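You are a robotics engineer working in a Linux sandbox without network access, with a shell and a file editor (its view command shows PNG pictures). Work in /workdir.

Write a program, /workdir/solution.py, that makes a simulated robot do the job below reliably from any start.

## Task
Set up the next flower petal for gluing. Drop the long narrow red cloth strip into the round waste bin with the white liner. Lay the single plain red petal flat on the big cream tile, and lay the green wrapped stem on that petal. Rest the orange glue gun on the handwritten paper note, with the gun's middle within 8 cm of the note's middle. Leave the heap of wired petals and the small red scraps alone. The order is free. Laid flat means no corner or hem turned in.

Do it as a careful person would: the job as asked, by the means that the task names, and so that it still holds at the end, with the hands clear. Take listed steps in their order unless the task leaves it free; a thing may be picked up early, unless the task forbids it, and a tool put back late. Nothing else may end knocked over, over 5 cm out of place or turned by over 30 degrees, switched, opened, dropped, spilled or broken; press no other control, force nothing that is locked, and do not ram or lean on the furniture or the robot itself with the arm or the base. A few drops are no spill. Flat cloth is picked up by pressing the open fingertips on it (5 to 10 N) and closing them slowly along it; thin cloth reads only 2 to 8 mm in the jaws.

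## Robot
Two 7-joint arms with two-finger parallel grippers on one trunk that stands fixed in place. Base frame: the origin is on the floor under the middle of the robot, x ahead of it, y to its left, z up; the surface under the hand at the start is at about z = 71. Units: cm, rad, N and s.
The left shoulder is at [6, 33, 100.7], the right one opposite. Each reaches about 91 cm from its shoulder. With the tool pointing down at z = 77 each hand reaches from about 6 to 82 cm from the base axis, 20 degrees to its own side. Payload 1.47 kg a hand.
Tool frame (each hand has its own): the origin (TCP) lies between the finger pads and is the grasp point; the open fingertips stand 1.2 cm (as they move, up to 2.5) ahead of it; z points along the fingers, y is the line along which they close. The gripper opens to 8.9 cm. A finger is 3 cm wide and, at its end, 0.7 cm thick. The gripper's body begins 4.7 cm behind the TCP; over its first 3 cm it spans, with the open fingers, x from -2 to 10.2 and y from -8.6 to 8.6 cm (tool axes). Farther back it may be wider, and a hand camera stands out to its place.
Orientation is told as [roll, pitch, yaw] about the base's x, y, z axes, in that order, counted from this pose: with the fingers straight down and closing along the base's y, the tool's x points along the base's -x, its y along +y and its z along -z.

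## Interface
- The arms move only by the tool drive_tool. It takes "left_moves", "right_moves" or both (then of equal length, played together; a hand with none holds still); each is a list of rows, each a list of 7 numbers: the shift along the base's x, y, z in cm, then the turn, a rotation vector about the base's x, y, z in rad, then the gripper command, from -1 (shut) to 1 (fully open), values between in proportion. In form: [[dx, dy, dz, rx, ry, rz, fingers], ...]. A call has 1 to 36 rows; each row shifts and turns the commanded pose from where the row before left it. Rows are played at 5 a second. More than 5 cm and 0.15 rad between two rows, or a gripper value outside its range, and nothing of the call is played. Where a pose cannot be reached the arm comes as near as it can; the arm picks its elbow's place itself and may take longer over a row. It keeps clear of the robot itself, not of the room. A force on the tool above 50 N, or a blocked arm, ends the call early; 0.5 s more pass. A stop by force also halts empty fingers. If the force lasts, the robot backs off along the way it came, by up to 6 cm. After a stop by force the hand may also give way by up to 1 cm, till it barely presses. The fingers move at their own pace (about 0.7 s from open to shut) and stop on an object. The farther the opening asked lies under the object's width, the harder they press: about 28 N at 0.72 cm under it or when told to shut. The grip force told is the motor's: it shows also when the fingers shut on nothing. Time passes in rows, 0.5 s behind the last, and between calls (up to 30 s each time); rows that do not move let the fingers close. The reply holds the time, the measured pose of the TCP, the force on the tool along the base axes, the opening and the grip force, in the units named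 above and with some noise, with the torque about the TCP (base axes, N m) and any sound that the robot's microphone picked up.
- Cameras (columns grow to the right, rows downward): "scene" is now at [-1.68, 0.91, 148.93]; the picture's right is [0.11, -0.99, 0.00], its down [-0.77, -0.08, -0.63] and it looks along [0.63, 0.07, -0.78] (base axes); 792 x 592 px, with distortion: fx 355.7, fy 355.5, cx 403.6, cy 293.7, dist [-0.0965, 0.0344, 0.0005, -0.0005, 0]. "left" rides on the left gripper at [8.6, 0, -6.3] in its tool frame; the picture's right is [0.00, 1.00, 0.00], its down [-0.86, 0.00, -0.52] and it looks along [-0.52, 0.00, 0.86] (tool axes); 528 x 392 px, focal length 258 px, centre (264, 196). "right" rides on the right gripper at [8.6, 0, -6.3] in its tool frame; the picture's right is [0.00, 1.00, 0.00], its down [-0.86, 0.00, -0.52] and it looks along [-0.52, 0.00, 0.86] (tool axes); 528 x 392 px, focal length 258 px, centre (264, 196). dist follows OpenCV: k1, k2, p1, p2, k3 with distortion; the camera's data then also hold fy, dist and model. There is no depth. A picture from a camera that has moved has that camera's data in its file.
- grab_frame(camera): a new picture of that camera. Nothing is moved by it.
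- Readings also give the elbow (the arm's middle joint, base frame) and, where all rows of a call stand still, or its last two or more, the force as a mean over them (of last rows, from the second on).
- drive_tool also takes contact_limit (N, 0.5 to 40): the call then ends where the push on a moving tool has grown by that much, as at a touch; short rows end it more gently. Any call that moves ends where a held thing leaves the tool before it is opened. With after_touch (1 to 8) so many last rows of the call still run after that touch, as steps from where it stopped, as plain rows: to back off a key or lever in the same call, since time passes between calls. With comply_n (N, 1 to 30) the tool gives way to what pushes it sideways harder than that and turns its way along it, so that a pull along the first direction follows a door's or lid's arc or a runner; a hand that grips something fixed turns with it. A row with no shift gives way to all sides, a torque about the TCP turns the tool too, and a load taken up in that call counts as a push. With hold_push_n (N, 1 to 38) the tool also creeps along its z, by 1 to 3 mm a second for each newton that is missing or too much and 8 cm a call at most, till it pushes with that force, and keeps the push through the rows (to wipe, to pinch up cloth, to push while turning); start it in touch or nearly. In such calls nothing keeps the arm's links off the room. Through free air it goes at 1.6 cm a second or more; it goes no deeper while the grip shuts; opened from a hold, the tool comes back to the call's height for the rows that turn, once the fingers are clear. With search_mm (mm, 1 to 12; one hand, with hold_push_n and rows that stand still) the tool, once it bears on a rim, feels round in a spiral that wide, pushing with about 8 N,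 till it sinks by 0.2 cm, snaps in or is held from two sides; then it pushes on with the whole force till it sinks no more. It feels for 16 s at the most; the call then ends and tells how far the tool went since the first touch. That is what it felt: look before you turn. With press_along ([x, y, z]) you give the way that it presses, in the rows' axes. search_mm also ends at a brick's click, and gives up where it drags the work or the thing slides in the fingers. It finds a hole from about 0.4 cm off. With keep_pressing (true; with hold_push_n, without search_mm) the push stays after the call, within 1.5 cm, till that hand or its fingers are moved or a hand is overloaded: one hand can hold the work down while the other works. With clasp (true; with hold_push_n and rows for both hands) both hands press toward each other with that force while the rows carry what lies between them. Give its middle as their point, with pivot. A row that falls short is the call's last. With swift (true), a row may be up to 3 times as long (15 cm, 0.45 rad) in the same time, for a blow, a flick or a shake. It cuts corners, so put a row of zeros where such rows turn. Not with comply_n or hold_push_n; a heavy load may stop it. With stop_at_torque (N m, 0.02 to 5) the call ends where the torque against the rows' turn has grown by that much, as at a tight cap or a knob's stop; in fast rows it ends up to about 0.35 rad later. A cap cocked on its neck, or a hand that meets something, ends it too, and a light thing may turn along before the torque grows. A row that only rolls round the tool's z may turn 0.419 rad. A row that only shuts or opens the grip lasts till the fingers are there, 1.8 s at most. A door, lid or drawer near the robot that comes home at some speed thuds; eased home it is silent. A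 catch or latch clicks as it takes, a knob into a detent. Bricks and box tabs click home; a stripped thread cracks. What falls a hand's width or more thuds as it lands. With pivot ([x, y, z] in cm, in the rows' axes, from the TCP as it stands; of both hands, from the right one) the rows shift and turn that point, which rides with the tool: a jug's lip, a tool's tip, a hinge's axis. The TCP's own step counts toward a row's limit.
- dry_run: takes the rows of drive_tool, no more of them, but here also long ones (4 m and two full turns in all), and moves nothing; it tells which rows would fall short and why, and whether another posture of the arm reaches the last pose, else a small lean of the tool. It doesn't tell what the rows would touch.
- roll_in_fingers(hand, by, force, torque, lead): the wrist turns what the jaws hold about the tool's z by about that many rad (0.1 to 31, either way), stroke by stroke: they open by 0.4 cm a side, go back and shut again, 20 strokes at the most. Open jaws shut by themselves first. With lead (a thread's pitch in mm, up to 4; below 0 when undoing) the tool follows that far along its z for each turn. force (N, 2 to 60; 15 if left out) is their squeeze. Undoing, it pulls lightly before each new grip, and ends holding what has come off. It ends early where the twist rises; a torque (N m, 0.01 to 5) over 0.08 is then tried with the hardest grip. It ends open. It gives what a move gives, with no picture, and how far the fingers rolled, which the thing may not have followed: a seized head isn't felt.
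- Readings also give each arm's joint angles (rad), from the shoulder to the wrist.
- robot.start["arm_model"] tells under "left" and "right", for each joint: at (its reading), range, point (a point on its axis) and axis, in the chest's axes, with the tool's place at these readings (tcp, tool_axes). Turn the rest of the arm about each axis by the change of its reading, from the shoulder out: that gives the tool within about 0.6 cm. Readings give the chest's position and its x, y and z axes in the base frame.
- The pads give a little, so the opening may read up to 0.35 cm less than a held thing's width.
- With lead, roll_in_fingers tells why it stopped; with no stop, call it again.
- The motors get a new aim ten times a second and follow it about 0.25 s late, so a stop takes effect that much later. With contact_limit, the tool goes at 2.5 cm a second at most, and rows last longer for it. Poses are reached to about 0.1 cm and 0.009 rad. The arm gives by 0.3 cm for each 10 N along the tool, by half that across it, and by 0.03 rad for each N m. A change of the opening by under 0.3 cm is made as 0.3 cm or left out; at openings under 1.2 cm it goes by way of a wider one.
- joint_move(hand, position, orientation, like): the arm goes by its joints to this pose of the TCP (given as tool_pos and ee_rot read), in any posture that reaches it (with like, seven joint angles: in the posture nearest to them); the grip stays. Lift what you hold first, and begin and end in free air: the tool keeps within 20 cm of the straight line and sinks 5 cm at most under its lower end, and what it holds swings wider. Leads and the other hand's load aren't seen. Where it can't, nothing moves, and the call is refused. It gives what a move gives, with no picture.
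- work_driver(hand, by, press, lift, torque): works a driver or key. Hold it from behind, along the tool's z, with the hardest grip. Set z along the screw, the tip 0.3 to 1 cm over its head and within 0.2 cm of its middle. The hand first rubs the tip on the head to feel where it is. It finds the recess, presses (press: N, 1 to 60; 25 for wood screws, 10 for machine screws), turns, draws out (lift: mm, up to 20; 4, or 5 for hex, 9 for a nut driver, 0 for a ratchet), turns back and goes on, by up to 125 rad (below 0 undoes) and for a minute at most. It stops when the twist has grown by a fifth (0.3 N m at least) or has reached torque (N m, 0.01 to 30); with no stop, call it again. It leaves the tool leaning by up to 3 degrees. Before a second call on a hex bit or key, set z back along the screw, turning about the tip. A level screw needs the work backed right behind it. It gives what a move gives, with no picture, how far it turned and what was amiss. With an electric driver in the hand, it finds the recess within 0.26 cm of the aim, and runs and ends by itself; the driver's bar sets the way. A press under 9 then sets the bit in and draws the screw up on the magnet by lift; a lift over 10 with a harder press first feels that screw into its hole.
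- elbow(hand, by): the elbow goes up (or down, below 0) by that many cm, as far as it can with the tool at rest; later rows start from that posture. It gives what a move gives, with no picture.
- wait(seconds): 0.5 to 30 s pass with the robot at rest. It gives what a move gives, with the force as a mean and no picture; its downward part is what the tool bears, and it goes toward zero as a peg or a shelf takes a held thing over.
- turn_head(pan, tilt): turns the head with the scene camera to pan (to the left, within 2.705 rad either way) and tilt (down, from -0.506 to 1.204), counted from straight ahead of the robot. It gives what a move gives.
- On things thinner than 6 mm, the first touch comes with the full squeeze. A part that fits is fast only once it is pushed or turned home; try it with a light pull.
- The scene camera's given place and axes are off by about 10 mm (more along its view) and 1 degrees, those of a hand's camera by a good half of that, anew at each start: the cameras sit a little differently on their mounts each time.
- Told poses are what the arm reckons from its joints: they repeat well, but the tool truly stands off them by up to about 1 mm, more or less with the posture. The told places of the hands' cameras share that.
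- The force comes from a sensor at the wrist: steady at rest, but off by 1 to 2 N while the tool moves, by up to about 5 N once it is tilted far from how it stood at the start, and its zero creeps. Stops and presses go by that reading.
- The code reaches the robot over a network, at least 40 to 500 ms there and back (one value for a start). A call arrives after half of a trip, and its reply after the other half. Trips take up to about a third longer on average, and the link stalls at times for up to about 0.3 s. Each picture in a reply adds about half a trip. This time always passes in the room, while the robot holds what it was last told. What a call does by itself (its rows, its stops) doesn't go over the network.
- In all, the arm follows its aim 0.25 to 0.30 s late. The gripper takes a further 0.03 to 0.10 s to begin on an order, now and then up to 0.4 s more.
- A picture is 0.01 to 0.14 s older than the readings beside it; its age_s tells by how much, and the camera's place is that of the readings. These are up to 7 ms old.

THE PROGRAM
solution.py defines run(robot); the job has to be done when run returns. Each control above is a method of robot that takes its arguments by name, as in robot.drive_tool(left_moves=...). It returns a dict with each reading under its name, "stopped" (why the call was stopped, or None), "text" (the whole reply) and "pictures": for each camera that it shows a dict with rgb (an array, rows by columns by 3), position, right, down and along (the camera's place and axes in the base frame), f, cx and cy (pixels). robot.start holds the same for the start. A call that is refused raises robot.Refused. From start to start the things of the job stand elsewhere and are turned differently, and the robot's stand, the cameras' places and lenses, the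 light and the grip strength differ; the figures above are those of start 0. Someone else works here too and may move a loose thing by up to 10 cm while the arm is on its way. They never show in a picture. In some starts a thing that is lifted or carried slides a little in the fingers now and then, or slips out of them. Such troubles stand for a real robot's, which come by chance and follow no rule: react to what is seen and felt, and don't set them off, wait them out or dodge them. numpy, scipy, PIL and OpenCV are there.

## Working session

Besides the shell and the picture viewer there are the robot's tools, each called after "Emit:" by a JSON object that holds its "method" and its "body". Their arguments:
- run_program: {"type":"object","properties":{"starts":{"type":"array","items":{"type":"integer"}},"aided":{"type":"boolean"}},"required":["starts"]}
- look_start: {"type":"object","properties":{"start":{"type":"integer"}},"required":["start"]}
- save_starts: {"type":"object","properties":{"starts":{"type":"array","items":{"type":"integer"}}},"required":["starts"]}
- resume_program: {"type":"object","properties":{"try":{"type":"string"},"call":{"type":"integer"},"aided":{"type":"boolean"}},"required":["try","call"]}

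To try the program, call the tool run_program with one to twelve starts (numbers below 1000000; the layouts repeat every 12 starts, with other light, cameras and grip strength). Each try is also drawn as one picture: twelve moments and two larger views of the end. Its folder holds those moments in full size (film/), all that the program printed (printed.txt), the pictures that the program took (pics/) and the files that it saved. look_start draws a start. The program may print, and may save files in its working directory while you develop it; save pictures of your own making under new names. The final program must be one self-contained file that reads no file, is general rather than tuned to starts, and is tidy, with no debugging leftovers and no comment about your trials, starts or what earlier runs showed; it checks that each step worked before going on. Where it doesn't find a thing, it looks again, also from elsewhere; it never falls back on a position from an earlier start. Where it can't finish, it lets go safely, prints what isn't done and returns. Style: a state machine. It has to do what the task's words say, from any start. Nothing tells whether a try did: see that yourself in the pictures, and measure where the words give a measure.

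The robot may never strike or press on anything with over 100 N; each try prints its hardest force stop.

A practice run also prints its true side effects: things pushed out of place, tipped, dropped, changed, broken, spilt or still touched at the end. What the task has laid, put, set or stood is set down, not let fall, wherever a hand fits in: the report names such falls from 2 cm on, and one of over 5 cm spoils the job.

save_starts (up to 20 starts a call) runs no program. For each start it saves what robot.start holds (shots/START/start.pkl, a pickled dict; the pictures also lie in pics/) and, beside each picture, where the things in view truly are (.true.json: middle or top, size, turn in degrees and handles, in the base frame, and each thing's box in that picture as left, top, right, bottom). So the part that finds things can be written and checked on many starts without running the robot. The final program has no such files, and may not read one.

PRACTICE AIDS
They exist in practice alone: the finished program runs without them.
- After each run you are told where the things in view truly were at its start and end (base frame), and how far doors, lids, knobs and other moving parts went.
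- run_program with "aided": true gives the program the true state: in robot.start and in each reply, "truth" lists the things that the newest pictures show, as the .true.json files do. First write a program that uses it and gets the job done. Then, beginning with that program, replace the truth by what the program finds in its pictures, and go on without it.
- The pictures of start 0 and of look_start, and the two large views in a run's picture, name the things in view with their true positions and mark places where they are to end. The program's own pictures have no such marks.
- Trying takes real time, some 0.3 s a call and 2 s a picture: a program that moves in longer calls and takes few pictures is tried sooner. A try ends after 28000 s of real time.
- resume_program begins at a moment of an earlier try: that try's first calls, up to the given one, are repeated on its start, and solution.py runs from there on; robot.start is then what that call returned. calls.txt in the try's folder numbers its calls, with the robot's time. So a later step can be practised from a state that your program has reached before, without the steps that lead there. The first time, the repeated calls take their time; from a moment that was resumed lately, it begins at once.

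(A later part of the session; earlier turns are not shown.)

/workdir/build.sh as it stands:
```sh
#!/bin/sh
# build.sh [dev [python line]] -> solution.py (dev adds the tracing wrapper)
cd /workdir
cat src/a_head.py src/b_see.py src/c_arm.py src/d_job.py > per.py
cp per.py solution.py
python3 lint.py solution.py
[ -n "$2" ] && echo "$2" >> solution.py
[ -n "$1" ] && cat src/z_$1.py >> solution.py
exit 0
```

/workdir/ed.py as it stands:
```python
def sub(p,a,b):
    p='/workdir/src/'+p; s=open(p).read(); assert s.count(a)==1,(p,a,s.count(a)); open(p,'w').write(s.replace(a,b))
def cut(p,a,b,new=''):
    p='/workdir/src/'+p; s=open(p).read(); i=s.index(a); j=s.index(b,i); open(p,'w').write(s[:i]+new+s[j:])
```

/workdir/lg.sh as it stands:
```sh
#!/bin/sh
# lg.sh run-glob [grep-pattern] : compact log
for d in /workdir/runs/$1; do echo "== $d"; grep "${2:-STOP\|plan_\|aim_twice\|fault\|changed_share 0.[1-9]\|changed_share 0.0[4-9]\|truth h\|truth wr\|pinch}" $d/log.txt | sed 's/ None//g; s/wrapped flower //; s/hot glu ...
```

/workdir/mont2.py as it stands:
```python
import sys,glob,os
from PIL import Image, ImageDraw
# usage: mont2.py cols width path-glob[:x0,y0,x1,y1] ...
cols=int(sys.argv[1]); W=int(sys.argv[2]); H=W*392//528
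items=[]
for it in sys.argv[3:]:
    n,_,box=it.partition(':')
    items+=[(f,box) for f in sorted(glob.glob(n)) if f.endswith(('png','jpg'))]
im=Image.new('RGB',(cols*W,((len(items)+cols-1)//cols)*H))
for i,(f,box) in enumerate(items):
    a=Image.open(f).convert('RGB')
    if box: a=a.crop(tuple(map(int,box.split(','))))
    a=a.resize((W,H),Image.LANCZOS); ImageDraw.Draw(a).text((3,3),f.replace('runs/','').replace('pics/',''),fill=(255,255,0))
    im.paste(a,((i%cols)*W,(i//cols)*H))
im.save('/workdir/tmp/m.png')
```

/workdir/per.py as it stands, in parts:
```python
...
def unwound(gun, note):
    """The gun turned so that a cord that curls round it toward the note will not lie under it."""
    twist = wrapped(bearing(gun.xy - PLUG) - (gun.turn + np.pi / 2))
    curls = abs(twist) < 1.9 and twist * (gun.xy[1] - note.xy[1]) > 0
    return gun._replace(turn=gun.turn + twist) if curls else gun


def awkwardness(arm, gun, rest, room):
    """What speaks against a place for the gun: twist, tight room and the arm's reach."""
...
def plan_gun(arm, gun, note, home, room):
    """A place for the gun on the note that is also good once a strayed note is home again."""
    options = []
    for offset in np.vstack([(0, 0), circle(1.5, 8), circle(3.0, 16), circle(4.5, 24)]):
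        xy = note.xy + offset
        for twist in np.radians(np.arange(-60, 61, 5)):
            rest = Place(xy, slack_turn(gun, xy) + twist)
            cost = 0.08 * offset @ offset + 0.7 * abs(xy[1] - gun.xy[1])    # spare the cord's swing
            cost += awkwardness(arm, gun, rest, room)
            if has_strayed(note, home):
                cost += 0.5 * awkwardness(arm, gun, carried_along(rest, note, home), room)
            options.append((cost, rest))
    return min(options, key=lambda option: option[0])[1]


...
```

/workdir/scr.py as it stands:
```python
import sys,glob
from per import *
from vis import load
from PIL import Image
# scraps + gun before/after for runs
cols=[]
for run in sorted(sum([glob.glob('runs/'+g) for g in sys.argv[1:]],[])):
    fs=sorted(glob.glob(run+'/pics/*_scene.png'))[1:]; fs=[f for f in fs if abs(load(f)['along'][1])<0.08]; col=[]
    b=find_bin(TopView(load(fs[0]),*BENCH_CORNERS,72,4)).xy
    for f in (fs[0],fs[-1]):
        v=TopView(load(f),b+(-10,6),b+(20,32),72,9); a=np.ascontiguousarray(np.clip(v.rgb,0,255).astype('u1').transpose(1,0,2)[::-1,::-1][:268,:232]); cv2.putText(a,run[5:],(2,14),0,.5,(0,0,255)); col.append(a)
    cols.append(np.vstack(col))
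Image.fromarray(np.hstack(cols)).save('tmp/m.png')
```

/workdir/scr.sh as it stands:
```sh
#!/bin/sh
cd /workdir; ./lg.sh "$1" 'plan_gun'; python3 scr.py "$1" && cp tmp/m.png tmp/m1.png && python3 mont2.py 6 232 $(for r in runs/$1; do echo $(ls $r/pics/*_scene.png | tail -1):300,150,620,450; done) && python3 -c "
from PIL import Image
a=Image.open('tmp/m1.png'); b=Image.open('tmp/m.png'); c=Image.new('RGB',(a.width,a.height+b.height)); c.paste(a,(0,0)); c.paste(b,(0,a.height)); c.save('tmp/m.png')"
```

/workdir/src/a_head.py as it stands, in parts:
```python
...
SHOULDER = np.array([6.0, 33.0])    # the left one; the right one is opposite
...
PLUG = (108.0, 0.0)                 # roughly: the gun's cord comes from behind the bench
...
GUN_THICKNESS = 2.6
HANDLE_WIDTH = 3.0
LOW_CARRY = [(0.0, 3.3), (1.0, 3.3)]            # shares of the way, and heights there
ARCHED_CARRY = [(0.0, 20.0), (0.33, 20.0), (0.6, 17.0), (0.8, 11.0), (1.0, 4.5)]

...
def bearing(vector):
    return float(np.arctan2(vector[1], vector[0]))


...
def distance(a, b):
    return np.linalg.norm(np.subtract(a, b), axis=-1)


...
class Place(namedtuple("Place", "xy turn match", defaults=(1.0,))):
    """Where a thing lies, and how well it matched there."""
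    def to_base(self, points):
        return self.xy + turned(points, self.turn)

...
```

```bash
cd /workdir; python3 - <<'E'
from ed import sub
sub("d_job.py",'''    """A place for the gun on the note that is also good once a strayed note is home again."""
    options = []
''','''    """A place for the gun on the note that is also good once a strayed note is home again.

    The cord is to swing little. Where it runs from the handle straight toward the plug, it
    swings less if the handle keeps pointing at where it lay.
    """
    straight = max(np.cos(gun.turn + np.pi / 2 - bearing(PLUG - gun.xy)), 0)
    lead = (0.0, CORD_LEAD * straight)
    options = []
''')
sub("d_job.py","""            cost = 0.08 * offset @ offset + 0.7 * abs(xy[1] - gun.xy[1])    # spare the cord's swing
            cost += awkwardness(arm, gun, rest, room)
""","""            swing = abs(rest.to_base(lead)[1] - gun.to_base(lead)[1])
            cost = 0.08 * offset @ offset + 0.7 * swing + awkwardness(arm, gun, rest, room)
""")
sub("a_head.py","HANDLE_WIDTH = 3.0\n","HANDLE_WIDTH = 3.0\nCORD_LEAD = 20.0                    # how far out the stiff cord follows the handle\n")
E
./build.sh dev '_SKIP=("strip","petal","stem")'; cat > t_plan.py <<'E'
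import per; from per import *
class A:
    shoulder=SHOULDER*(1,-1)
    def range_to(s,xy): return distance(xy,s.shoulder)
L={0:(36.1,-5.3,-66,31,-25),1:(33.3,-18,149,31,-30),3:(41.2,-6.8,-109,31,-35),4:(34.2,-20.3,130,36,-35),5:(28.7,-18.8,-77,36,-35),6:(45,-11.1,-19,41,-30),7:(33.5,-5.7,-63,36,-35),8:(38.4,-19,19,36,-35),9:(44.7,8.1,13,31,-25),10:(31.1,-7.2,87,31,-30)}
for k,(x,y,t,nx,ny) in L.items():
    g=Place(np.array([x,y]),np.radians(t)); n=Place(np.array([nx,ny],float),1.6); out=[]
    if k==9: g=unwound(g,n)
    for per.CORD_LEAD in (0,15,18,20,24):
        r=plan_gun(A(),g,n,n,lambda p:np.full(len(p),9.0)); out.append(f"{np.round(r.xy-n.xy,1)} {np.degrees(r.turn):.0f}")
    print(k,' | '.join(out))
E
python3 t_plan.py
```

```text
unused local contour in __init__
unused globals []
unused methods []
long lines []
0 [3.9 2.2] -63 | [3.9 2.2] -58 | [3.9 2.2] -58 | [3.9 2.2] -58 | [4.3 1.2] -57
1 [0.  4.5] 154 | [0.  4.5] 154 | [0.  4.5] 154 | [0.  4.5] 154 | [0.  4.5] 154
3 [0.  4.5] -93 | [0. 3.] -72 | [1.2 4.3] -68 | [1.2 4.3] -68 | [1.2 4.3] -68
4 [0.  4.5] 138 | [0.  4.5] 138 | [0.  4.5] 138 | [0.  4.5] 138 | [0.  4.5] 138
5 [0.  4.5] -67 | [0. 3.] -56 | [1.2 4.3] -52 | [1.2 4.3] -52 | [1.2 4.3] -52
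6 [2.2 3.9] -7 | [2.2 3.9] -7 | [2.2 3.9] -7 | [2.2 3.9] -7 | [2.2 3.9] -7
7 [3.9 2.2] -42 | [3.9 2.2] -42 | [3.9 2.2] -42 | [3.9 2.2] -42 | [3.9 2.2] -42
8 [2.2 3.9] 28 | [2.2 3.9] 28 | [2.2 3.9] 28 | [2.2 3.9] 28 | [2.2 3.9] 28
9 [0.  4.5] 105 | [0.  4.5] 105 | [0.  4.5] 105 | [0.  4.5] 105 | [0.  4.5] 105
10 [2.2 3.9] 101 | [2.2 3.9] 101 | [2.2 3.9] 101 | [2.2 3.9] 101 | [2.2 3.9] 101
```

Emit:
{"method": "run_program", "body": {"starts": [3,15,834879,5,0], "aided": true}}

```text
start 3: the program ran to its end; ended at 79 s after 32 calls; force stops 0; side effects: none; picture: runs/040_start3/film.png
truly, at the start (base frame, cm): cloth strip middle [69.1, 8.2, 72.9], its own corners [[77.2, 11.2, 72.9], [60.6, 6.8, 72.8], [61.0, 5.4, 72.7], [77.6, 9.7, 72.8]], 100% lying open; waste bin middle [61.2, -34.2, 61.8], turned -90.0 degrees; plain petal middle [30.9, 25.0, 71.2], its own corners [[24.2, 29.7, 71.0], [21.7, 22.0, 71.0], [35.8, 18.3, 71.0], [38.0, 29.8, 71.0]], 100% lying open; work tile top [73.8, 17.0, 72.7], turned -90.0 degrees; wrapped flower stem middle [24.0, -12.1, 72.0], turned 64.0 degrees; hot glue gun middle [41.2, -6.8, 72.3], turned -109.0 degrees; handwritten note middle [31.0, -35.0, 71.0], its own corners [[22.4, -25.5, 71.0], [24.4, -44.5, 71.0], [39.7, -45.6, 71.0], [37.7, -24.5, 71.0]], 100% lying open; cloth offcut middle [62.9, -20.9, 72.1], its own corners [[61.1, -21.7, 72.0], [64.6, -21.2, 72.0], [64.7, -20.1, 72.0], [61.2, -20.5, 72.0]], 100% lying open; glue gun cord middle [65.5, -11.1, 73.9]; cloth offcut middle [64.3, -17.4, 72.1], its own corners [[63.6, -18.3, 72.0], [65.9, -17.5, 72.1], [65.0, -16.5, 72.1], [62.8, -17.4, 72.0]], 100% lying open; cloth offcut middle [62.2, -14.2, 72.1], its own corners [[61.1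, -15.8, 72.0], [63.4, -14.2, 72.1], [63.3, -12.7, 72.0], [61.0, -14.3, 72.0]], 100% lying open; cloth offcut middle [64.3, -15.1, 72.1], its own corners [[63.1, -15.4, 72.1], [65.6, -16.5, 72.2], [65.5, -14.9, 72.2], [63.0, -13.7, 72.0]], 100% lying open; cloth offcut middle [66.0, -16.6, 72.1], its own corners [[66.1, -17.9, 72.0], [67.2, -15.6, 72.1], [65.9, -15.3, 72.1], [64.8, -17.6, 72.0]], 100% lying open; cloth offcut middle [65.8, -15.1, 72.2], its own corners [[64.5, -15.7, 72.2], [66.7, -15.7, 72.2], [67.2, -14.5, 72.2], [65.0, -14.5, 72.2]], 100% lying open; cloth offcut middle [62.5, -12.1, 72.1], its own corners [[61.0, -12.9, 72.0], [63.8, -12.5, 72.1], [63.9, -11.2, 72.0], [61.1, -11.7, 72.0]], 100% lying open; cloth offcut middle [65.2, -13.0, 72.1], its own corners [[64.0, -14.3, 72.0], [66.7, -13.0, 72.0], [66.4, -11.7, 72.0], [63.7, -13.0, 72.0]], 100% lying open
truly, at the end (base frame, cm): cloth strip middle [69.1, 8.2, 72.9], its own corners [[77.2, 11.2, 72.9], [60.6, 6.8, 72.8], [61.0, 5.4, 72.7], [77.6, 9.7, 72.8]], 100% lying open; waste bin middle [61.2, -34.2, 61.8], turned -90.0 degrees; plain petal middle [30.9, 25.0, 71.2], its own corners [[24.2, 29.7, 71.0], [21.7, 22.0, 71.0], [35.8, 18.3, 71.0], [38.0, 29.8, 71.0]], 100% lying open; work tile top [73.8, 17.0, 72.7], turned -90.0 degrees; wrapped flower stem middle [24.0, -12.1, 72.0], turned 64.0 degrees; hot glue gun middle [34.8, -31.1, 72.3], turned -88.0 degrees; handwritten note middle [31.0, -35.0, 71.0], its own corners [[22.4, -25.5, 71.0], [24.5, -44.5, 71.0], [39.8, -45.5, 71.0], [37.7, -24.5, 71.0]], 100% lying open; glue gun switch middle [35.8, -26.7, 73.7], turned to 12.0 degrees (shut -12.0, open 12.0); glue gun trigger middle [33.5, -29.8, 72.4], turned to -0.0 degrees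 (shut 0.0, open 22.0); stem wire middle [58.9, 40.9, 72.1], turned -7.0 degrees; stem wire middle [59.0, 40.6, 72.1], turned -7.0 degrees; stem wire middle [59.2, 41.2, 72.1], turned -7.0 degrees; stem wire middle [60.0, 39.1, 72.1], turned -5.0 degrees; stem wire middle [60.0, 40.3, 72.1], turned -7.0 degrees; stem wire middle [60.0, 40.0, 72.1], turned -6.0 degrees; stem wire middle [60.3, 38.8, 72.1], turned -5.0 degrees
truly, parts that move: glue gun switch turns from -12 (shut) to 12 (open) degrees: 12 at the start, 12 to 12 on the way, 12 at the end; glue gun trigger turns from 0 (shut) to 22 (open) degrees: -0 at the start, -0 to -0 on the way, -0 at the end; glue stick in the gun slides from 0 (shut) to 90 (open) mm: 0 at the start, 0 to 0 on the way, 0 at the end
NOT DONE: drop the strip into the bin
NOT DONE: lay the petal flat on the tile
NOT DONE: lay the stem on the petal
Done: rest the glue gun on the note

start 15: the program ran to its end; ended at 75 s after 32 calls; force stops 0; side effects: none; picture: runs/040_start15/film.png
truly, at the start (base frame, cm): cloth strip middle [69.1, 8.2, 72.9], its own corners [[77.2, 11.2, 72.9], [60.6, 6.8, 72.8], [61.0, 5.4, 72.7], [77.6, 9.7, 72.8]], 100% lying open; waste bin middle [61.2, -34.2, 61.8], turned -90.0 degrees; plain petal middle [30.9, 25.0, 71.2], its own corners [[24.2, 29.7, 71.0], [21.7, 22.0, 71.0], [35.8, 18.3, 71.0], [38.0, 29.8, 71.0]], 100% lying open; work tile top [73.8, 17.0, 72.7], turned -90.0 degrees; wrapped flower stem middle [24.0, -12.1, 72.0], turned 64.0 degrees; hot glue gun middle [41.2, -6.8, 72.3], turned -109.0 degrees; handwritten note middle [31.0, -35.0, 71.0], its own corners [[22.4, -25.5, 71.0], [24.4, -44.5, 71.0], [39.7, -45.6, 71.0], [37.7, -24.5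, 71.0]], 100% lying open; glue gun switch middle [43.7, -3.1, 73.7], turned to 12.0 degrees (shut -12.0, open 12.0); glue gun trigger middle [40.5, -5.2, 72.4], turned to -0.0 degrees (shut 0.0, open 22.0); glue stick in the gun middle [41.6, 7.9, 72.4], slid to 0.0 (shut 0.0, open 9.0); cloth offcut middle [62.2, -14.2, 72.1], its own corners [[61.1, -15.8, 72.0], [63.4, -14.2, 72.1], [63.3, -12.7, 72.0], [61.0, -14.3, 72.0]], 100% lying open; cloth offcut middle [62.5, -12.1, 72.1], its own corners [[61.0, -12.9, 72.0], [63.8, -12.5, 72.1], [63.9, -11.2, 72.0], [61.1, -11.7, 72.0]], 100% lying open; glue gun cord middle [65.5, -11.1, 73.9]; stem wire middle [60.3, 38.2, 72.1], turned -4.0 degrees; cloth offcut middle [64.3, -15.1, 72.1], its own corners [[63.1, -15.4, 72.1], [65.6, -16.5, 72.2], [65.5, -14.9, 72.2], [63.0, -13.7, 72.0]], 100% lying open; cloth offcut middle [62.9, -20.9, 72.1], its own corners [[61.1, -21.7, 72.0], [64.6, -21.2, 72.0], [64.7, -20.1, 72.0], [61.2, -20.5, 72.0]], 100% lying open
truly, at the end (base frame, cm): cloth strip middle [69.1, 8.2, 72.9], its own corners [[77.2, 11.2, 72.9], [60.6, 6.8, 72.8], [61.0, 5.4, 72.7], [77.6, 9.7, 72.8]], 100% lying open; waste bin middle [61.2, -34.2, 61.8], turned -90.0 degrees; plain petal middle [30.9, 25.0, 71.2], its own corners [[24.2, 29.7, 71.0], [21.7, 22.0, 71.0], [35.8, 18.3, 71.0], [38.0, 29.8, 71.0]], 100% lying open; work tile top [73.8, 17.0, 72.7], turned -90.0 degrees; wrapped flower stem middle [24.0, -12.1, 72.0], turned 64.0 degrees; hot glue gun middle [34.8, -32.1, 72.3], turned -87.0 degrees; handwritten note middle [31.0, -35.0, 71.0], its own corners [[22.4, -25.5, 71.0], [24.5, -44.5, 71.0], [39.8, -45.5, 71.0], [37.7, -24.5, 71.0]], 100% lying open; glue gun switch middle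 [35.8, -27.8, 73.7], turned to 12.0 degrees (shut -12.0, open 12.0); glue gun trigger middle [33.5, -30.9, 72.4], turned to -0.0 degrees (shut 0.0, open 22.0); stem wire middle [58.9, 40.9, 72.1], turned -7.0 degrees; stem wire middle [59.0, 40.6, 72.1], turned -7.0 degrees; stem wire middle [59.2, 41.2, 72.1], turned -7.0 degrees; stem wire middle [60.0, 39.1, 72.1], turned -5.0 degrees; stem wire middle [60.0, 40.3, 72.1], turned -7.0 degrees; stem wire middle [60.0, 40.0, 72.1], turned -6.0 degrees; stem wire middle [60.3, 38.8, 72.1], turned -5.0 degrees
truly, parts that move: glue gun switch turns from -12 (shut) to 12 (open) degrees: 12 at the start, 12 to 12 on the way, 12 at the end; glue gun trigger turns from 0 (shut) to 22 (open) degrees: -0 at the start, -0 to -0 on the way, -0 at the end; glue stick in the gun slides from 0 (shut) to 90 (open) mm: 0 at the start, 0 to 0 on the way, 0 at the end
NOT DONE: drop the strip into the bin
NOT DONE: lay the petal flat on the tile
NOT DONE: lay the stem on the petal
Done: rest the glue gun on the note

start 834879: the program ran to its end; ended at 76 s after 32 calls; force stops 0; side effects: none; picture: runs/040_start834879/film.png
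truly, at the start (base frame, cm): cloth strip middle [69.1, 8.2, 72.9], its own corners [[77.2, 11.2, 72.9], [60.6, 6.8, 72.8], [61.0, 5.4, 72.7], [77.6, 9.7, 72.8]], 100% lying open; waste bin middle [61.2, -34.2, 61.8], turned -90.0 degrees; plain petal middle [30.9, 25.0, 71.2], its own corners [[24.2, 29.7, 71.0], [21.7, 22.0, 71.0], [35.8, 18.3, 71.0], [38.0, 29.8, 71.0]], 100% lying open; work tile top [73.8, 17.0, 72.7], turned -90.0 degrees; wrapped flower stem middle [24.0, -12.1, 72.0], turned 64.0 degrees; hot glue gun middle [41.2, -6.8, 72.3], turned -109.0 degrees; handwritten note middle [31.0, -35.0, 71.0], its own corners [[22.4, -25.5, 71.0], [24.4, -44.5, 71.0], [39.7, -45.6, 71.0], [37.7, -24.5, 71.0]], 100% lying open; cloth offcut middle [62.9, -20.9, 72.1], its own corners [[61.1, -21.7, 72.0], [64.6, -21.2, 72.0], [64.7, -20.1, 72.0], [61.2, -20.5, 72.0]], 100% lying open; cloth offcut middle [62.2, -14.2, 72.1], its own corners [[61.1, -15.8, 72.0], [63.4, -14.2, 72.1], [63.3, -12.7, 72.0], [61.0, -14.3, 72.0]], 100% lying open; cloth offcut middle [64.3, -17.4, 72.1], its own corners [[63.6, -18.3, 72.0], [65.9, -17.5, 72.1], [65.0, -16.5, 72.1], [62.8, -17.4, 72.0]], 100% lying open; glue gun cord middle [65.5, -11.1, 73.9]; cloth offcut middle [64.3, -15.1, 72.1], its own corners [[63.1, -15.4, 72.1], [65.6, -16.5, 72.2], [65.5, -14.9, 72.2], [63.0, -13.7, 72.0]], 100% lying open; cloth offcut middle [62.5, -12.1, 72.1], its own corners [[61.0, -12.9, 72.0], [63.8, -12.5, 72.1], [63.9, -11.2, 72.0], [61.1, -11.7, 72.0]], 100% lying open; cloth offcut middle [66.0, -16.6, 72.1], its own corners [[66.1, -17.9, 72.0], [67.2, -15.6, 72.1], [65.9, -15.3, 72.1], [64.8, -17.6, 72.0]], 100% lying open; cloth offcut middle [65.8, -15.1, 72.2], its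 own corners [[64.5, -15.7, 72.2], [66.7, -15.7, 72.2], [67.2, -14.5, 72.2], [65.0, -14.5, 72.2]], 100% lying open; cloth offcut middle [65.2, -13.0, 72.1], its own corners [[64.0, -14.3, 72.0], [66.7, -13.0, 72.0], [66.4, -11.7, 72.0], [63.7, -13.0, 72.0]], 100% lying open
truly, at the end (base frame, cm): cloth strip middle [69.1, 8.2, 72.9], its own corners [[77.2, 11.2, 72.9], [60.6, 6.8, 72.8], [61.0, 5.4, 72.7], [77.6, 9.7, 72.8]], 100% lying open; waste bin middle [61.2, -34.2, 61.8], turned -90.0 degrees; plain petal middle [30.9, 25.0, 71.2], its own corners [[24.2, 29.7, 71.0], [21.7, 22.0, 71.0], [35.8, 18.3, 71.0], [38.0, 29.8, 71.0]], 100% lying open; work tile top [73.8, 17.0, 72.7], turned -90.0 degrees; wrapped flower stem middle [24.0, -12.1, 72.0], turned 64.0 degrees; hot glue gun middle [35.4, -32.6, 72.3], turned -88.0 degrees; handwritten note middle [31.0, -35.0, 71.0], its own corners [[22.4, -25.5, 71.0], [24.5, -44.5, 71.0], [39.8, -45.5, 71.0], [37.7, -24.5, 71.0]], 100% lying open; glue gun switch middle [36.4, -28.2, 73.7], turned to 12.0 degrees (shut -12.0, open 12.0); glue gun trigger middle [34.1, -31.3, 72.4], turned to -0.0 degrees (shut 0.0, open 22.0); stem wire middle [58.9, 40.9, 72.1], turned -7.0 degrees; stem wire middle [59.0, 40.6, 72.1], turned -7.0 degrees; stem wire middle [59.2, 41.2, 72.1], turned -7.0 degrees; stem wire middle [60.0, 39.1, 72.1], turned -5.0 degrees; stem wire middle [60.0, 40.3, 72.1], turned -7.0 degrees; stem wire middle [60.0, 40.0, 72.1], turned -6.0 degrees; stem wire middle [60.3, 38.8, 72.1], turned -5.0 degrees
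truly, parts that move: glue gun trigger turns from 0 (shut) to 22 (open) degrees: -0 at the start, -0 to -0 on the way, -0 at the end; glue gun switch turns from -12 (shut) to 12 (open) degrees: 12 at the start, 12 to 12 on the way, 12 at the end; glue stick in the gun slides from 0 (shut) to 90 (open) mm: 0 at the start, 0 to 0 on the way, 0 at the end
NOT DONE: drop the strip into the bin
NOT DONE: lay the petal flat on the tile
NOT DONE: lay the stem on the petal
Done: rest the glue gun on the note

start 5: the program ran to its end; ended at 84 s after 32 calls; force stops 0; side effects: none; picture: runs/040_start5/film.png
truly, at the start (base frame, cm): cloth strip middle [74.1, 8.2, 72.9], its own corners [[82.2, 11.2, 72.9], [65.6, 6.8, 72.8], [66.0, 5.4, 72.7], [82.6, 9.7, 72.8]], 100% lying open; waste bin middle [66.2, -34.2, 61.8], turned -90.0 degrees; plain petal middle [35.9, 25.0, 71.2], its own corners [[29.2, 29.7, 71.0], [26.7, 22.0, 71.0], [40.8, 18.3, 71.0], [43.0, 29.8, 71.0]], 100% lying open; work tile top [78.8, 17.0, 72.7], turned -90.0 degrees; wrapped flower stem middle [46.8, 27.2, 72.0], turned -86.0 degrees; hot glue gun middle [28.7, -18.8, 72.3], turned -77.0 degrees; handwritten note middle [36.0, -35.0, 71.0], its own corners [[27.4, -25.5, 71.0], [29.4, -44.5, 71.0], [44.7, -45.6, 71.0], [42.7, -24.5, 71.0]], 100% lying open; glue gun switch middle [28.9, -14.4, 73.7], turned to 12.0 degrees (shut -12.0, open 12.0); stem wire middle [65.3, 38.2, 72.1], turned -4.0 degrees; stem wire middle [65.0, 39.1, 72.1], turned -5.0 degrees; stem wire middle [65.3, 38.8, 72.1], turned -5.0 degrees; stem wire middle [66.1, 37.9, 72.1], turned -4.0 degrees; glue gun trigger middle [27.2, -17.8, 72.3], turned to -0.0 degrees (shut 0.0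, open 22.0); stem wire middle [64.0, 40.6, 72.1], turned -7.0 degrees; stem wire middle [66.1, 38.5, 72.1], turned -4.0 degrees; stem wire middle [63.9, 40.9, 72.1], turned -7.0 degrees
truly, at the end (base frame, cm): cloth strip middle [74.1, 8.2, 72.9], its own corners [[82.2, 11.2, 72.9], [65.6, 6.8, 72.8], [66.0, 5.4, 72.7], [82.6, 9.7, 72.8]], 100% lying open; waste bin middle [66.2, -34.2, 61.8], turned -90.0 degrees; plain petal middle [35.9, 25.0, 71.2], its own corners [[29.2, 29.7, 71.0], [26.7, 22.0, 71.0], [40.8, 18.3, 71.0], [43.0, 29.8, 71.0]], 100% lying open; work tile top [78.8, 17.0, 72.7], turned -90.0 degrees; wrapped flower stem middle [46.8, 27.2, 72.0], turned -86.0 degrees; hot glue gun middle [37.9, -31.5, 72.3], turned -54.0 degrees; handwritten note middle [36.0, -35.0, 71.0], its own corners [[27.5, -25.5, 71.0], [29.5, -44.5, 71.0], [44.7, -45.6, 71.0], [42.7, -24.5, 71.0]], 100% lying open; glue gun switch middle [36.3, -27.4, 73.7], turned to 12.0 degrees (shut -12.0, open 12.0); glue gun trigger middle [36.1, -31.2, 72.4], turned to -0.0 degrees (shut 0.0, open 22.0); glue stick in the gun middle [26.1, -22.8, 72.4], slid to 0.0 (shut 0.0, open 9.0); stem wire middle [63.9, 40.9, 72.1], turned -7.0 degrees; stem wire middle [64.0, 40.6, 72.1], turned -7.0 degrees; stem wire middle [64.2, 41.2, 72.1], turned -7.0 degrees; stem wire middle [65.0, 39.1, 72.1], turned -5.0 degrees; stem wire middle [65.0, 40.3, 72.1], turned -7.0 degrees; stem wire middle [65.0, 40.0, 72.1], turned -6.0 degrees
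truly, parts that move: glue gun switch turns from -12 (shut) to 12 (open) degrees: 12 at the start, 12 to 12 on the way, 12 at the end; glue gun trigger turns from 0 (shut) to 22 (open) degrees: -0 at the start, -0 to -0 on the way, -0 at the end; glue stick in the gun slides from 0 (shut) to 90 (open) mm: 0 at the start, 0 to 0 on the way, 0 at the end
NOT DONE: drop the strip into the bin
NOT DONE: lay the petal flat on the tile
NOT DONE: lay the stem on the petal
Done: rest the glue gun on the note

start 0: the program ran to its end; ended at 81 s after 32 calls; force stops 0; side effects: none; picture: runs/040_start0/film.png
truly, at the start (base frame, cm): cloth strip middle [69.1, 18.3, 72.9], its own corners [[77.2, 21.2, 72.9], [60.6, 16.8, 72.8], [61.0, 15.4, 72.7], [77.6, 19.7, 72.8]], 100% lying open; waste bin middle [61.2, -24.2, 61.8], turned -90.0 degrees; plain petal middle [30.9, 35.0, 71.2], its own corners [[24.2, 39.7, 71.0], [21.7, 32.0, 71.0], [35.8, 28.3, 71.0], [38.0, 39.8, 71.0]], 100% lying open; work tile top [73.8, 27.0, 72.7], turned -90.0 degrees; wrapped flower stem middle [35.2, 15.1, 72.0], turned 149.0 degrees; hot glue gun middle [36.1, -5.3, 72.3], turned -66.0 degrees; handwritten note middle [31.0, -25.0, 71.0], its own corners [[22.5, -15.5, 71.0], [24.4, -34.5, 71.0], [39.7, -35.6, 71.0], [37.7, -14.5, 71.0]], 100% lying open; glue gun switch middle [35.5, -0.9, 73.7], turned to 12.0 degrees (shut -12.0, open 12.0); glue gun trigger middle [34.5, -4.6, 72.3], turned to -0.0 degrees (shut 0.0, open 22.0); cloth offcut middle [62.9, -10.9, 72.1], its own corners [[61.1, -11.6, 72.0], [64.6, -11.2, 72.0], [64.7, -10.1, 72.0], [61.2, -10.5, 72.0]], 100% lying open; cloth offcut middle [62.2, -4.2, 72.1], its own corners [[61.1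, -5.8, 72.0], [63.4, -4.2, 72.1], [63.3, -2.7, 72.0], [61.0, -4.3, 72.0]], 100% lying open; cloth offcut middle [62.5, -2.1, 72.1], its own corners [[61.0, -2.9, 72.0], [63.8, -2.5, 72.1], [63.9, -1.2, 72.0], [61.1, -1.7, 72.0]], 100% lying open; cloth offcut middle [64.3, -7.4, 72.1], its own corners [[63.7, -8.3, 72.0], [65.9, -7.5, 72.1], [65.0, -6.5, 72.1], [62.8, -7.3, 72.0]], 100% lying open; cloth offcut middle [64.3, -5.1, 72.1], its own corners [[63.1, -5.3, 72.1], [65.6, -6.5, 72.2], [65.5, -4.9, 72.2], [63.0, -3.7, 72.0]], 100% lying open; cloth offcut middle [65.8, -5.1, 72.2], its own corners [[64.5, -5.7, 72.2], [66.7, -5.7, 72.2], [67.2, -4.5, 72.2], [65.0, -4.5, 72.2]], 100% lying open; glue stick in the gun middle [26.5, 5.8, 72.3], slid to 0.0 (shut 0.0, open 9.0)
truly, at the end (base frame, cm): cloth strip middle [69.1, 18.3, 72.9], its own corners [[77.2, 21.2, 72.9], [60.6, 16.8, 72.8], [61.0, 15.4, 72.7], [77.6, 19.7, 72.8]], 100% lying open; waste bin middle [61.2, -24.2, 61.8], turned -90.0 degrees; plain petal middle [30.9, 35.0, 71.2], its own corners [[24.2, 39.7, 71.0], [21.7, 32.0, 71.0], [35.8, 28.3, 71.0], [38.0, 39.8, 71.0]], 100% lying open; work tile top [73.8, 27.0, 72.7], turned -90.0 degrees; wrapped flower stem middle [29.9, 8.5, 72.0], turned 139.0 degrees; hot glue gun middle [35.4, -23.3, 72.3], turned -53.0 degrees; handwritten note middle [31.0, -25.0, 71.0], its own corners [[22.4, -15.5, 71.0], [24.5, -34.5, 71.0], [39.8, -35.5, 71.0], [37.7, -14.5, 71.0]], 100% lying open; glue gun trigger middle [33.7, -23.0, 72.4], turned to -0.0 degrees (shut 0.0, open 22.0); glue gun switch middle [33.8, -19.2, 73.7], turned to 12.0 degrees (shut -12.0, open 12.0); stem wire middle [60.3, 48.2, 72.1], turned -4.0 degrees; stem wire middle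 [60.0, 49.1, 72.1], turned -5.0 degrees; stem wire middle [60.3, 48.8, 72.1], turned -5.0 degrees; stem wire middle [59.0, 50.6, 72.1], turned -7.0 degrees; stem wire middle [58.9, 50.9, 72.1], turned -7.0 degrees; stem wire middle [61.1, 47.9, 72.1], turned -4.0 degrees; stem wire middle [60.0, 50.0, 72.1], turned -6.0 degrees
truly, parts that move: glue gun switch turns from -12 (shut) to 12 (open) degrees: 12 at the start, 12 to 12 on the way, 12 at the end; glue gun trigger turns from 0 (shut) to 22 (open) degrees: -0 at the start, -0 to -0 on the way, -0 at the end; glue stick in the gun slides from 0 (shut) to 90 (open) mm: 0 at the start, 0 to 0 on the way, 0 at the end
NOT DONE: drop the strip into the bin
NOT DONE: lay the petal flat on the tile
NOT DONE: lay the stem on the petal
Done: rest the glue gun on the note
```

```bash
cd /workdir; ./scr.sh '040_*'
```

```text
== /workdir/runs/040_start0
13 plan_gun stray[0.0,0.0] 0 [35.3,-23.4] off[4.3,1.2] swing9 tip[18.8,-6.4]
== /workdir/runs/040_start15
13 plan_gun stray[0.0,0.0] 0 [34.5,-32.3] off[3.9,2.2] swing18 tip[29.8,-9.1]
== /workdir/runs/040_start3
13 plan_gun stray[0.0,0.0] 0 [34.5,-31.2] off[3.2,3.2] swing17 tip[30.3,-7.9]
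== /workdir/runs/040_start5
13 plan_gun stray[0.0,0.0] 0 [38.1,-31.4] off[2.2,3.9] swing26 tip[19.8,-16.4]
== /workdir/runs/040_start834879
13 plan_gun stray[0.0,0.0] 0 [35.2,-32.7] off[3.9,2.2] swing18 tip[30.4,-9.5]
```

View /workdir/tmp/m.png

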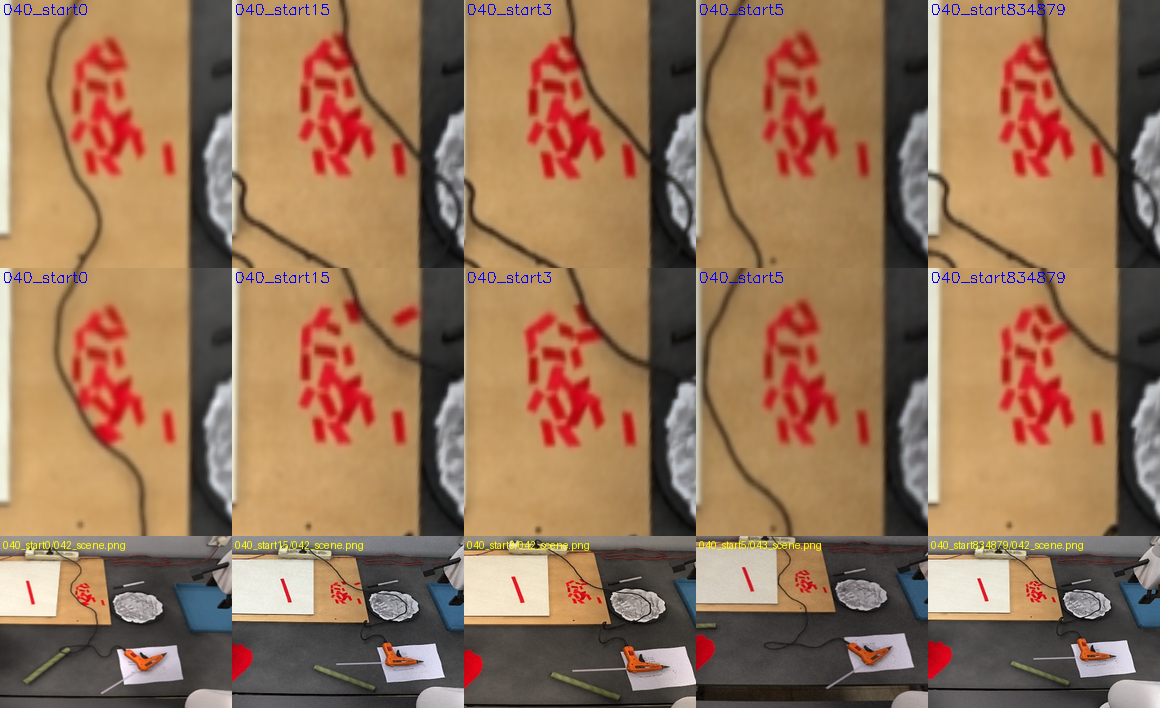

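```bash
cd /workdir; ./build.sh dev '_SKIP=("strip",)'
```

```text
unused local contour in __init__
unused globals []
unused methods []
long lines []
```

Emit:
{"method": "run_program", "body": {"starts": [3,15,834879], "aided": true}}

```text
start 3: the program ran to its end; ended at 296 s after 122 calls; force stops 0; side effects: none; picture: runs/041_start3/film.png
truly, at the start (base frame, cm): cloth strip middle [69.1, 8.2, 72.9], its own corners [[77.2, 11.2, 72.9], [60.6, 6.8, 72.8], [61.0, 5.4, 72.7], [77.6, 9.7, 72.8]], 100% lying open; waste bin middle [61.2, -34.2, 61.8], turned -90.0 degrees; plain petal middle [30.9, 25.0, 71.2], its own corners [[24.2, 29.7, 71.0], [21.7, 22.0, 71.0], [35.8, 18.3, 71.0], [38.0, 29.8, 71.0]], 100% lying open; work tile top [73.8, 17.0, 72.7], turned -90.0 degrees; wrapped flower stem middle [24.0, -12.1, 72.0], turned 64.0 degrees; hot glue gun middle [41.2, -6.8, 72.3], turned -109.0 degrees; handwritten note middle [31.0, -35.0, 71.0], its own corners [[22.4, -25.5, 71.0], [24.4, -44.5, 71.0], [39.7, -45.6, 71.0], [37.7, -24.5, 71.0]], 100% lying open; cloth offcut middle [62.9, -20.9, 72.1], its own corners [[61.1, -21.7, 72.0], [64.6, -21.2, 72.0], [64.7, -20.1, 72.0], [61.2, -20.5, 72.0]], 100% lying open; glue gun cord middle [65.5, -11.1, 73.9]; cloth offcut middle [64.3, -17.4, 72.1], its own corners [[63.6, -18.3, 72.0], [65.9, -17.5, 72.1], [65.0, -16.5, 72.1], [62.8, -17.4, 72.0]], 100% lying open; cloth offcut middle [62.2, -14.2, 72.1], its own corners [[61.1, -15.8, 72.0], [63.4, -14.2, 72.1], [63.3, -12.7, 72.0], [61.0, -14.3, 72.0]], 100% lying open; cloth offcut middle [64.3, -15.1, 72.1], its own corners [[63.1, -15.4, 72.1], [65.6, -16.5, 72.2], [65.5, -14.9, 72.2], [63.0, -13.7, 72.0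]], 100% lying open; cloth offcut middle [66.0, -16.6, 72.1], its own corners [[66.1, -17.9, 72.0], [67.2, -15.6, 72.1], [65.9, -15.3, 72.1], [64.8, -17.6, 72.0]], 100% lying open; cloth offcut middle [65.8, -15.1, 72.2], its own corners [[64.5, -15.7, 72.2], [66.7, -15.7, 72.2], [67.2, -14.5, 72.2], [65.0, -14.5, 72.2]], 100% lying open; cloth offcut middle [62.5, -12.1, 72.1], its own corners [[61.0, -12.9, 72.0], [63.8, -12.5, 72.1], [63.9, -11.2, 72.0], [61.1, -11.7, 72.0]], 100% lying open; cloth offcut middle [65.2, -13.0, 72.1], its own corners [[64.0, -14.3, 72.0], [66.7, -13.0, 72.0], [66.4, -11.7, 72.0], [63.7, -13.0, 72.0]], 100% lying open
truly, at the end (base frame, cm): cloth strip middle [69.1, 8.2, 72.9], its own corners [[77.2, 11.2, 72.9], [60.6, 6.8, 72.8], [61.0, 5.4, 72.7], [77.6, 9.7, 72.8]], 100% lying open; waste bin middle [61.2, -34.2, 61.8], turned -90.0 degrees; plain petal middle [68.6, 24.3, 72.9], its own corners [[62.6, 29.8, 72.7], [59.1, 22.5, 72.7], [72.6, 17.0, 73.2], [76.2, 28.1, 72.8]], 100% lying open; work tile top [73.8, 17.0, 72.7], turned -90.0 degrees; wrapped flower stem middle [68.6, 26.3, 73.8], turned 171.0 degrees; hot glue gun middle [34.9, -33.6, 72.3], turned -60.0 degrees; handwritten note middle [31.0, -35.0, 71.0], its own corners [[22.5, -25.5, 71.0], [24.5, -44.6, 71.0], [39.8, -45.6, 71.0], [37.7, -24.5, 71.0]], 100% lying open; glue gun switch middle [33.8, -29.3, 73.7], turned to 12.0 degrees (shut -12.0, open 12.0); glue gun trigger middle [33.2, -33.1, 72.4], turned to -0.0 degrees (shut 0.0, open 22.0); stem wire middle [58.9, 40.9, 72.1], turned -7.0 degrees; stem wire middle [59.0, 40.6, 72.1], turned -7.0 degrees; stem wire middle [59.2, 41.2, 72.1], turned -7.0 degrees; stem wire middle [60.0, 39.1, 72.1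], turned -5.0 degrees; stem wire middle [60.0, 40.3, 72.1], turned -7.0 degrees; stem wire middle [60.0, 40.0, 72.1], turned -6.0 degrees; stem wire middle [60.3, 38.8, 72.1], turned -5.0 degrees
truly, parts that move: glue stick in the gun slides from 0 (shut) to 90 (open) mm: 0 at the start, 0 to 1.2 on the way, 1.2 at the end; glue gun switch turns from -12 (shut) to 12 (open) degrees: 12 at the start, 12 to 12 on the way, 12 at the end; glue gun trigger turns from 0 (shut) to 22 (open) degrees: -0 at the start, -0 to -0 on the way, -0 at the end
Setback in check_gun: the glue stick is too near the robot
NOT DONE: drop the strip into the bin
Done: lay the petal flat on the tile
Done: lay the stem on the petal
Done: rest the glue gun on the note

start 15: the program ran to its end; ended at 228 s after 94 calls; force stops 0; side effects: none; picture: runs/041_start15/film.png
truly, at the start (base frame, cm): cloth strip middle [69.1, 8.2, 72.9], its own corners [[77.2, 11.2, 72.9], [60.6, 6.8, 72.8], [61.0, 5.4, 72.7], [77.6, 9.7, 72.8]], 100% lying open; waste bin middle [61.2, -34.2, 61.8], turned -90.0 degrees; plain petal middle [30.9, 25.0, 71.2], its own corners [[24.2, 29.7, 71.0], [21.7, 22.0, 71.0], [35.8, 18.3, 71.0], [38.0, 29.8, 71.0]], 100% lying open; work tile top [73.8, 17.0, 72.7], turned -90.0 degrees; wrapped flower stem middle [24.0, -12.1, 72.0], turned 64.0 degrees; hot glue gun middle [41.2, -6.8, 72.3], turned -109.0 degrees; handwritten note middle [31.0, -35.0, 71.0], its own corners [[22.4, -25.5, 71.0], [24.4, -44.5, 71.0], [39.7, -45.6, 71.0], [37.7, -24.5, 71.0]], 100% lying open; glue gun switch middle [43.7, -3.1, 73.7], turned to 12.0 degrees (shut -12.0, open 12.0); glue gun trigger middle [40.5, -5.2, 72.4], turned to -0.0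 degrees (shut 0.0, open 22.0); glue stick in the gun middle [41.6, 7.9, 72.4], slid to 0.0 (shut 0.0, open 9.0); cloth offcut middle [62.2, -14.2, 72.1], its own corners [[61.1, -15.8, 72.0], [63.4, -14.2, 72.1], [63.3, -12.7, 72.0], [61.0, -14.3, 72.0]], 100% lying open; cloth offcut middle [62.5, -12.1, 72.1], its own corners [[61.0, -12.9, 72.0], [63.8, -12.5, 72.1], [63.9, -11.2, 72.0], [61.1, -11.7, 72.0]], 100% lying open; glue gun cord middle [65.5, -11.1, 73.9]; stem wire middle [60.3, 38.2, 72.1], turned -4.0 degrees; cloth offcut middle [64.3, -15.1, 72.1], its own corners [[63.1, -15.4, 72.1], [65.6, -16.5, 72.2], [65.5, -14.9, 72.2], [63.0, -13.7, 72.0]], 100% lying open; cloth offcut middle [62.9, -20.9, 72.1], its own corners [[61.1, -21.7, 72.0], [64.6, -21.2, 72.0], [64.7, -20.1, 72.0], [61.2, -20.5, 72.0]], 100% lying open
truly, at the end (base frame, cm): cloth strip middle [69.1, 8.2, 72.9], its own corners [[77.2, 11.2, 72.9], [60.6, 6.8, 72.8], [61.0, 5.4, 72.7], [77.6, 9.7, 72.8]], 100% lying open; waste bin middle [61.2, -34.2, 61.8], turned -90.0 degrees; plain petal middle [67.7, 21.8, 73.0], its own corners [[62.4, 28.0, 72.7], [58.1, 21.2, 72.8], [70.9, 14.2, 73.8], [75.8, 24.6, 73.0]], 100% lying open; work tile top [73.8, 17.0, 72.7], turned -90.0 degrees; wrapped flower stem middle [67.3, 21.3, 73.8], turned 164.0 degrees; hot glue gun middle [33.1, -30.6, 72.3], turned -69.0 degrees; handwritten note middle [31.0, -35.0, 71.0], its own corners [[22.5, -25.5, 71.0], [24.4, -44.5, 71.0], [39.7, -45.6, 71.0], [37.7, -24.5, 71.0]], 100% lying open; glue gun switch middle [32.7, -26.1, 73.7], turned to 12.0 degrees (shut -12.0, open 12.0); glue gun trigger middle [31.5, -29.8, 72.4], turned to -0.0 degrees (shut 0.0, open 22.0); stem wire middle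 [58.9, 40.9, 72.1], turned -7.0 degrees; stem wire middle [59.0, 40.6, 72.1], turned -7.0 degrees; stem wire middle [59.2, 41.2, 72.1], turned -7.0 degrees; stem wire middle [60.0, 39.1, 72.1], turned -5.0 degrees; stem wire middle [60.0, 40.3, 72.1], turned -7.0 degrees; stem wire middle [60.0, 40.0, 72.1], turned -6.0 degrees; stem wire middle [60.3, 38.8, 72.1], turned -5.0 degrees
truly, parts that move: glue gun switch turns from -12 (shut) to 12 (open) degrees: 12 at the start, 12 to 12 on the way, 12 at the end; glue gun trigger turns from 0 (shut) to 22 (open) degrees: -0 at the start, -0 to -0 on the way, -0 at the end; glue stick in the gun slides from 0 (shut) to 90 (open) mm: 0 at the start, 0 to 0 on the way, 0 at the end
NOT DONE: drop the strip into the bin
Done: lay the petal flat on the tile
Done: lay the stem on the petal
Done: rest the glue gun on the note

start 834879: the program ran to its end; ended at 278 s after 122 calls; force stops 0; side effects: none; picture: runs/041_start834879/film.png
truly, at the start (base frame, cm): cloth strip middle [69.1, 8.2, 72.9], its own corners [[77.2, 11.2, 72.9], [60.6, 6.8, 72.8], [61.0, 5.4, 72.7], [77.6, 9.7, 72.8]], 100% lying open; waste bin middle [61.2, -34.2, 61.8], turned -90.0 degrees; plain petal middle [30.9, 25.0, 71.2], its own corners [[24.2, 29.7, 71.0], [21.7, 22.0, 71.0], [35.8, 18.3, 71.0], [38.0, 29.8, 71.0]], 100% lying open; work tile top [73.8, 17.0, 72.7], turned -90.0 degrees; wrapped flower stem middle [24.0, -12.1, 72.0], turned 64.0 degrees; hot glue gun middle [41.2, -6.8, 72.3], turned -109.0 degrees; handwritten note middle [31.0, -35.0, 71.0], its own corners [[22.4, -25.5, 71.0], [24.4, -44.5, 71.0], [39.7, -45.6, 71.0], [37.7, -24.5, 71.0]], 100% lying open; cloth offcut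 middle [62.9, -20.9, 72.1], its own corners [[61.1, -21.7, 72.0], [64.6, -21.2, 72.0], [64.7, -20.1, 72.0], [61.2, -20.5, 72.0]], 100% lying open; cloth offcut middle [62.2, -14.2, 72.1], its own corners [[61.1, -15.8, 72.0], [63.4, -14.2, 72.1], [63.3, -12.7, 72.0], [61.0, -14.3, 72.0]], 100% lying open; cloth offcut middle [64.3, -17.4, 72.1], its own corners [[63.6, -18.3, 72.0], [65.9, -17.5, 72.1], [65.0, -16.5, 72.1], [62.8, -17.4, 72.0]], 100% lying open; glue gun cord middle [65.5, -11.1, 73.9]; cloth offcut middle [64.3, -15.1, 72.1], its own corners [[63.1, -15.4, 72.1], [65.6, -16.5, 72.2], [65.5, -14.9, 72.2], [63.0, -13.7, 72.0]], 100% lying open; cloth offcut middle [62.5, -12.1, 72.1], its own corners [[61.0, -12.9, 72.0], [63.8, -12.5, 72.1], [63.9, -11.2, 72.0], [61.1, -11.7, 72.0]], 100% lying open; cloth offcut middle [66.0, -16.6, 72.1], its own corners [[66.1, -17.9, 72.0], [67.2, -15.6, 72.1], [65.9, -15.3, 72.1], [64.8, -17.6, 72.0]], 100% lying open; cloth offcut middle [65.8, -15.1, 72.2], its own corners [[64.5, -15.7, 72.2], [66.7, -15.7, 72.2], [67.2, -14.5, 72.2], [65.0, -14.5, 72.2]], 100% lying open; cloth offcut middle [65.2, -13.0, 72.1], its own corners [[64.0, -14.3, 72.0], [66.7, -13.0, 72.0], [66.4, -11.7, 72.0], [63.7, -13.0, 72.0]], 100% lying open
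truly, at the end (base frame, cm): cloth strip middle [69.1, 8.2, 72.9], its own corners [[77.2, 11.2, 72.9], [60.6, 6.8, 72.8], [61.0, 5.4, 72.7], [77.6, 9.7, 72.8]], 100% lying open; waste bin middle [61.2, -34.2, 61.8], turned -90.0 degrees; plain petal middle [68.0, 24.8, 72.9], its own corners [[62.7, 31.0, 72.7], [58.4, 24.2, 72.7], [71.1, 17.1, 73.7], [76.1, 27.5, 73.2]], 100% lying open; work tile top [73.8, 17.0, 72.7], turned -90.0 degrees; wrapped flower stem middle [68.6, 26.0, 73.8], turned 164.0 degrees; hot glue gun middle [35.0, -33.8, 72.3], turned -59.0 degrees; handwritten note middle [31.0, -35.0, 71.0], its own corners [[22.4, -25.5, 71.0], [24.6, -44.6, 71.0], [39.8, -45.5, 71.0], [37.6, -24.4, 71.0]], 100% lying open; glue gun switch middle [33.8, -29.5, 73.7], turned to 12.0 degrees (shut -12.0, open 12.0); glue gun trigger middle [33.3, -33.2, 72.4], turned to -0.0 degrees (shut 0.0, open 22.0); stem wire middle [58.9, 40.9, 72.1], turned -7.0 degrees; stem wire middle [59.0, 40.6, 72.1], turned -7.0 degrees; stem wire middle [59.2, 41.2, 72.1], turned -7.0 degrees; stem wire middle [60.0, 39.1, 72.1], turned -5.0 degrees; stem wire middle [60.0, 40.3, 72.1], turned -7.0 degrees; stem wire middle [60.0, 40.0, 72.1], turned -6.0 degrees; stem wire middle [60.3, 38.8, 72.1], turned -5.0 degrees
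truly, parts that move: glue stick in the gun slides from 0 (shut) to 90 (open) mm: 0 at the start, 0 to 0.1 on the way, 0.1 at the end; glue gun switch turns from -12 (shut) to 12 (open) degrees: 12 at the start, 12 to 12 on the way, 12 at the end; glue gun trigger turns from 0 (shut) to 22 (open) degrees: -0 at the start, -0 to -0 on the way, -0 at the end
Setback in check_gun: the glue stick is too near the robot
NOT DONE: drop the strip into the bin
Done: lay the petal flat on the tile
Done: lay the stem on the petal
Done: rest the glue gun on the note
```

```bash
cd /workdir; ./scr.sh '041_*'
```

```text
== /workdir/runs/041_start15
75 plan_gun stray[0.0,0.0] 0 [32.9,-30.6] off[2.3,3.9] swing37 tip[20.0,-10.7]
== /workdir/runs/041_start3
75 plan_gun stray[0.0,0.0] 0 [33.6,-30.6] off[2.2,3.9] swing37 tip[20.0,-11.1]
103 plan_gun stray[-0.7,-0.3] -0 [34.9,-33.6] off[4.3,1.2] swing-12 tip[19.0,-16.1]
== /workdir/runs/041_start834879
75 plan_gun stray[0.0,0.0] 0 [32.5,-30.6] off[1.2,4.3] swing36 tip[19.4,-10.9]
103 plan_gun stray[-0.6,0.1] 0 [35.0,-33.8] off[4.3,1.2] swing-7 tip[19.1,-16.2]
```

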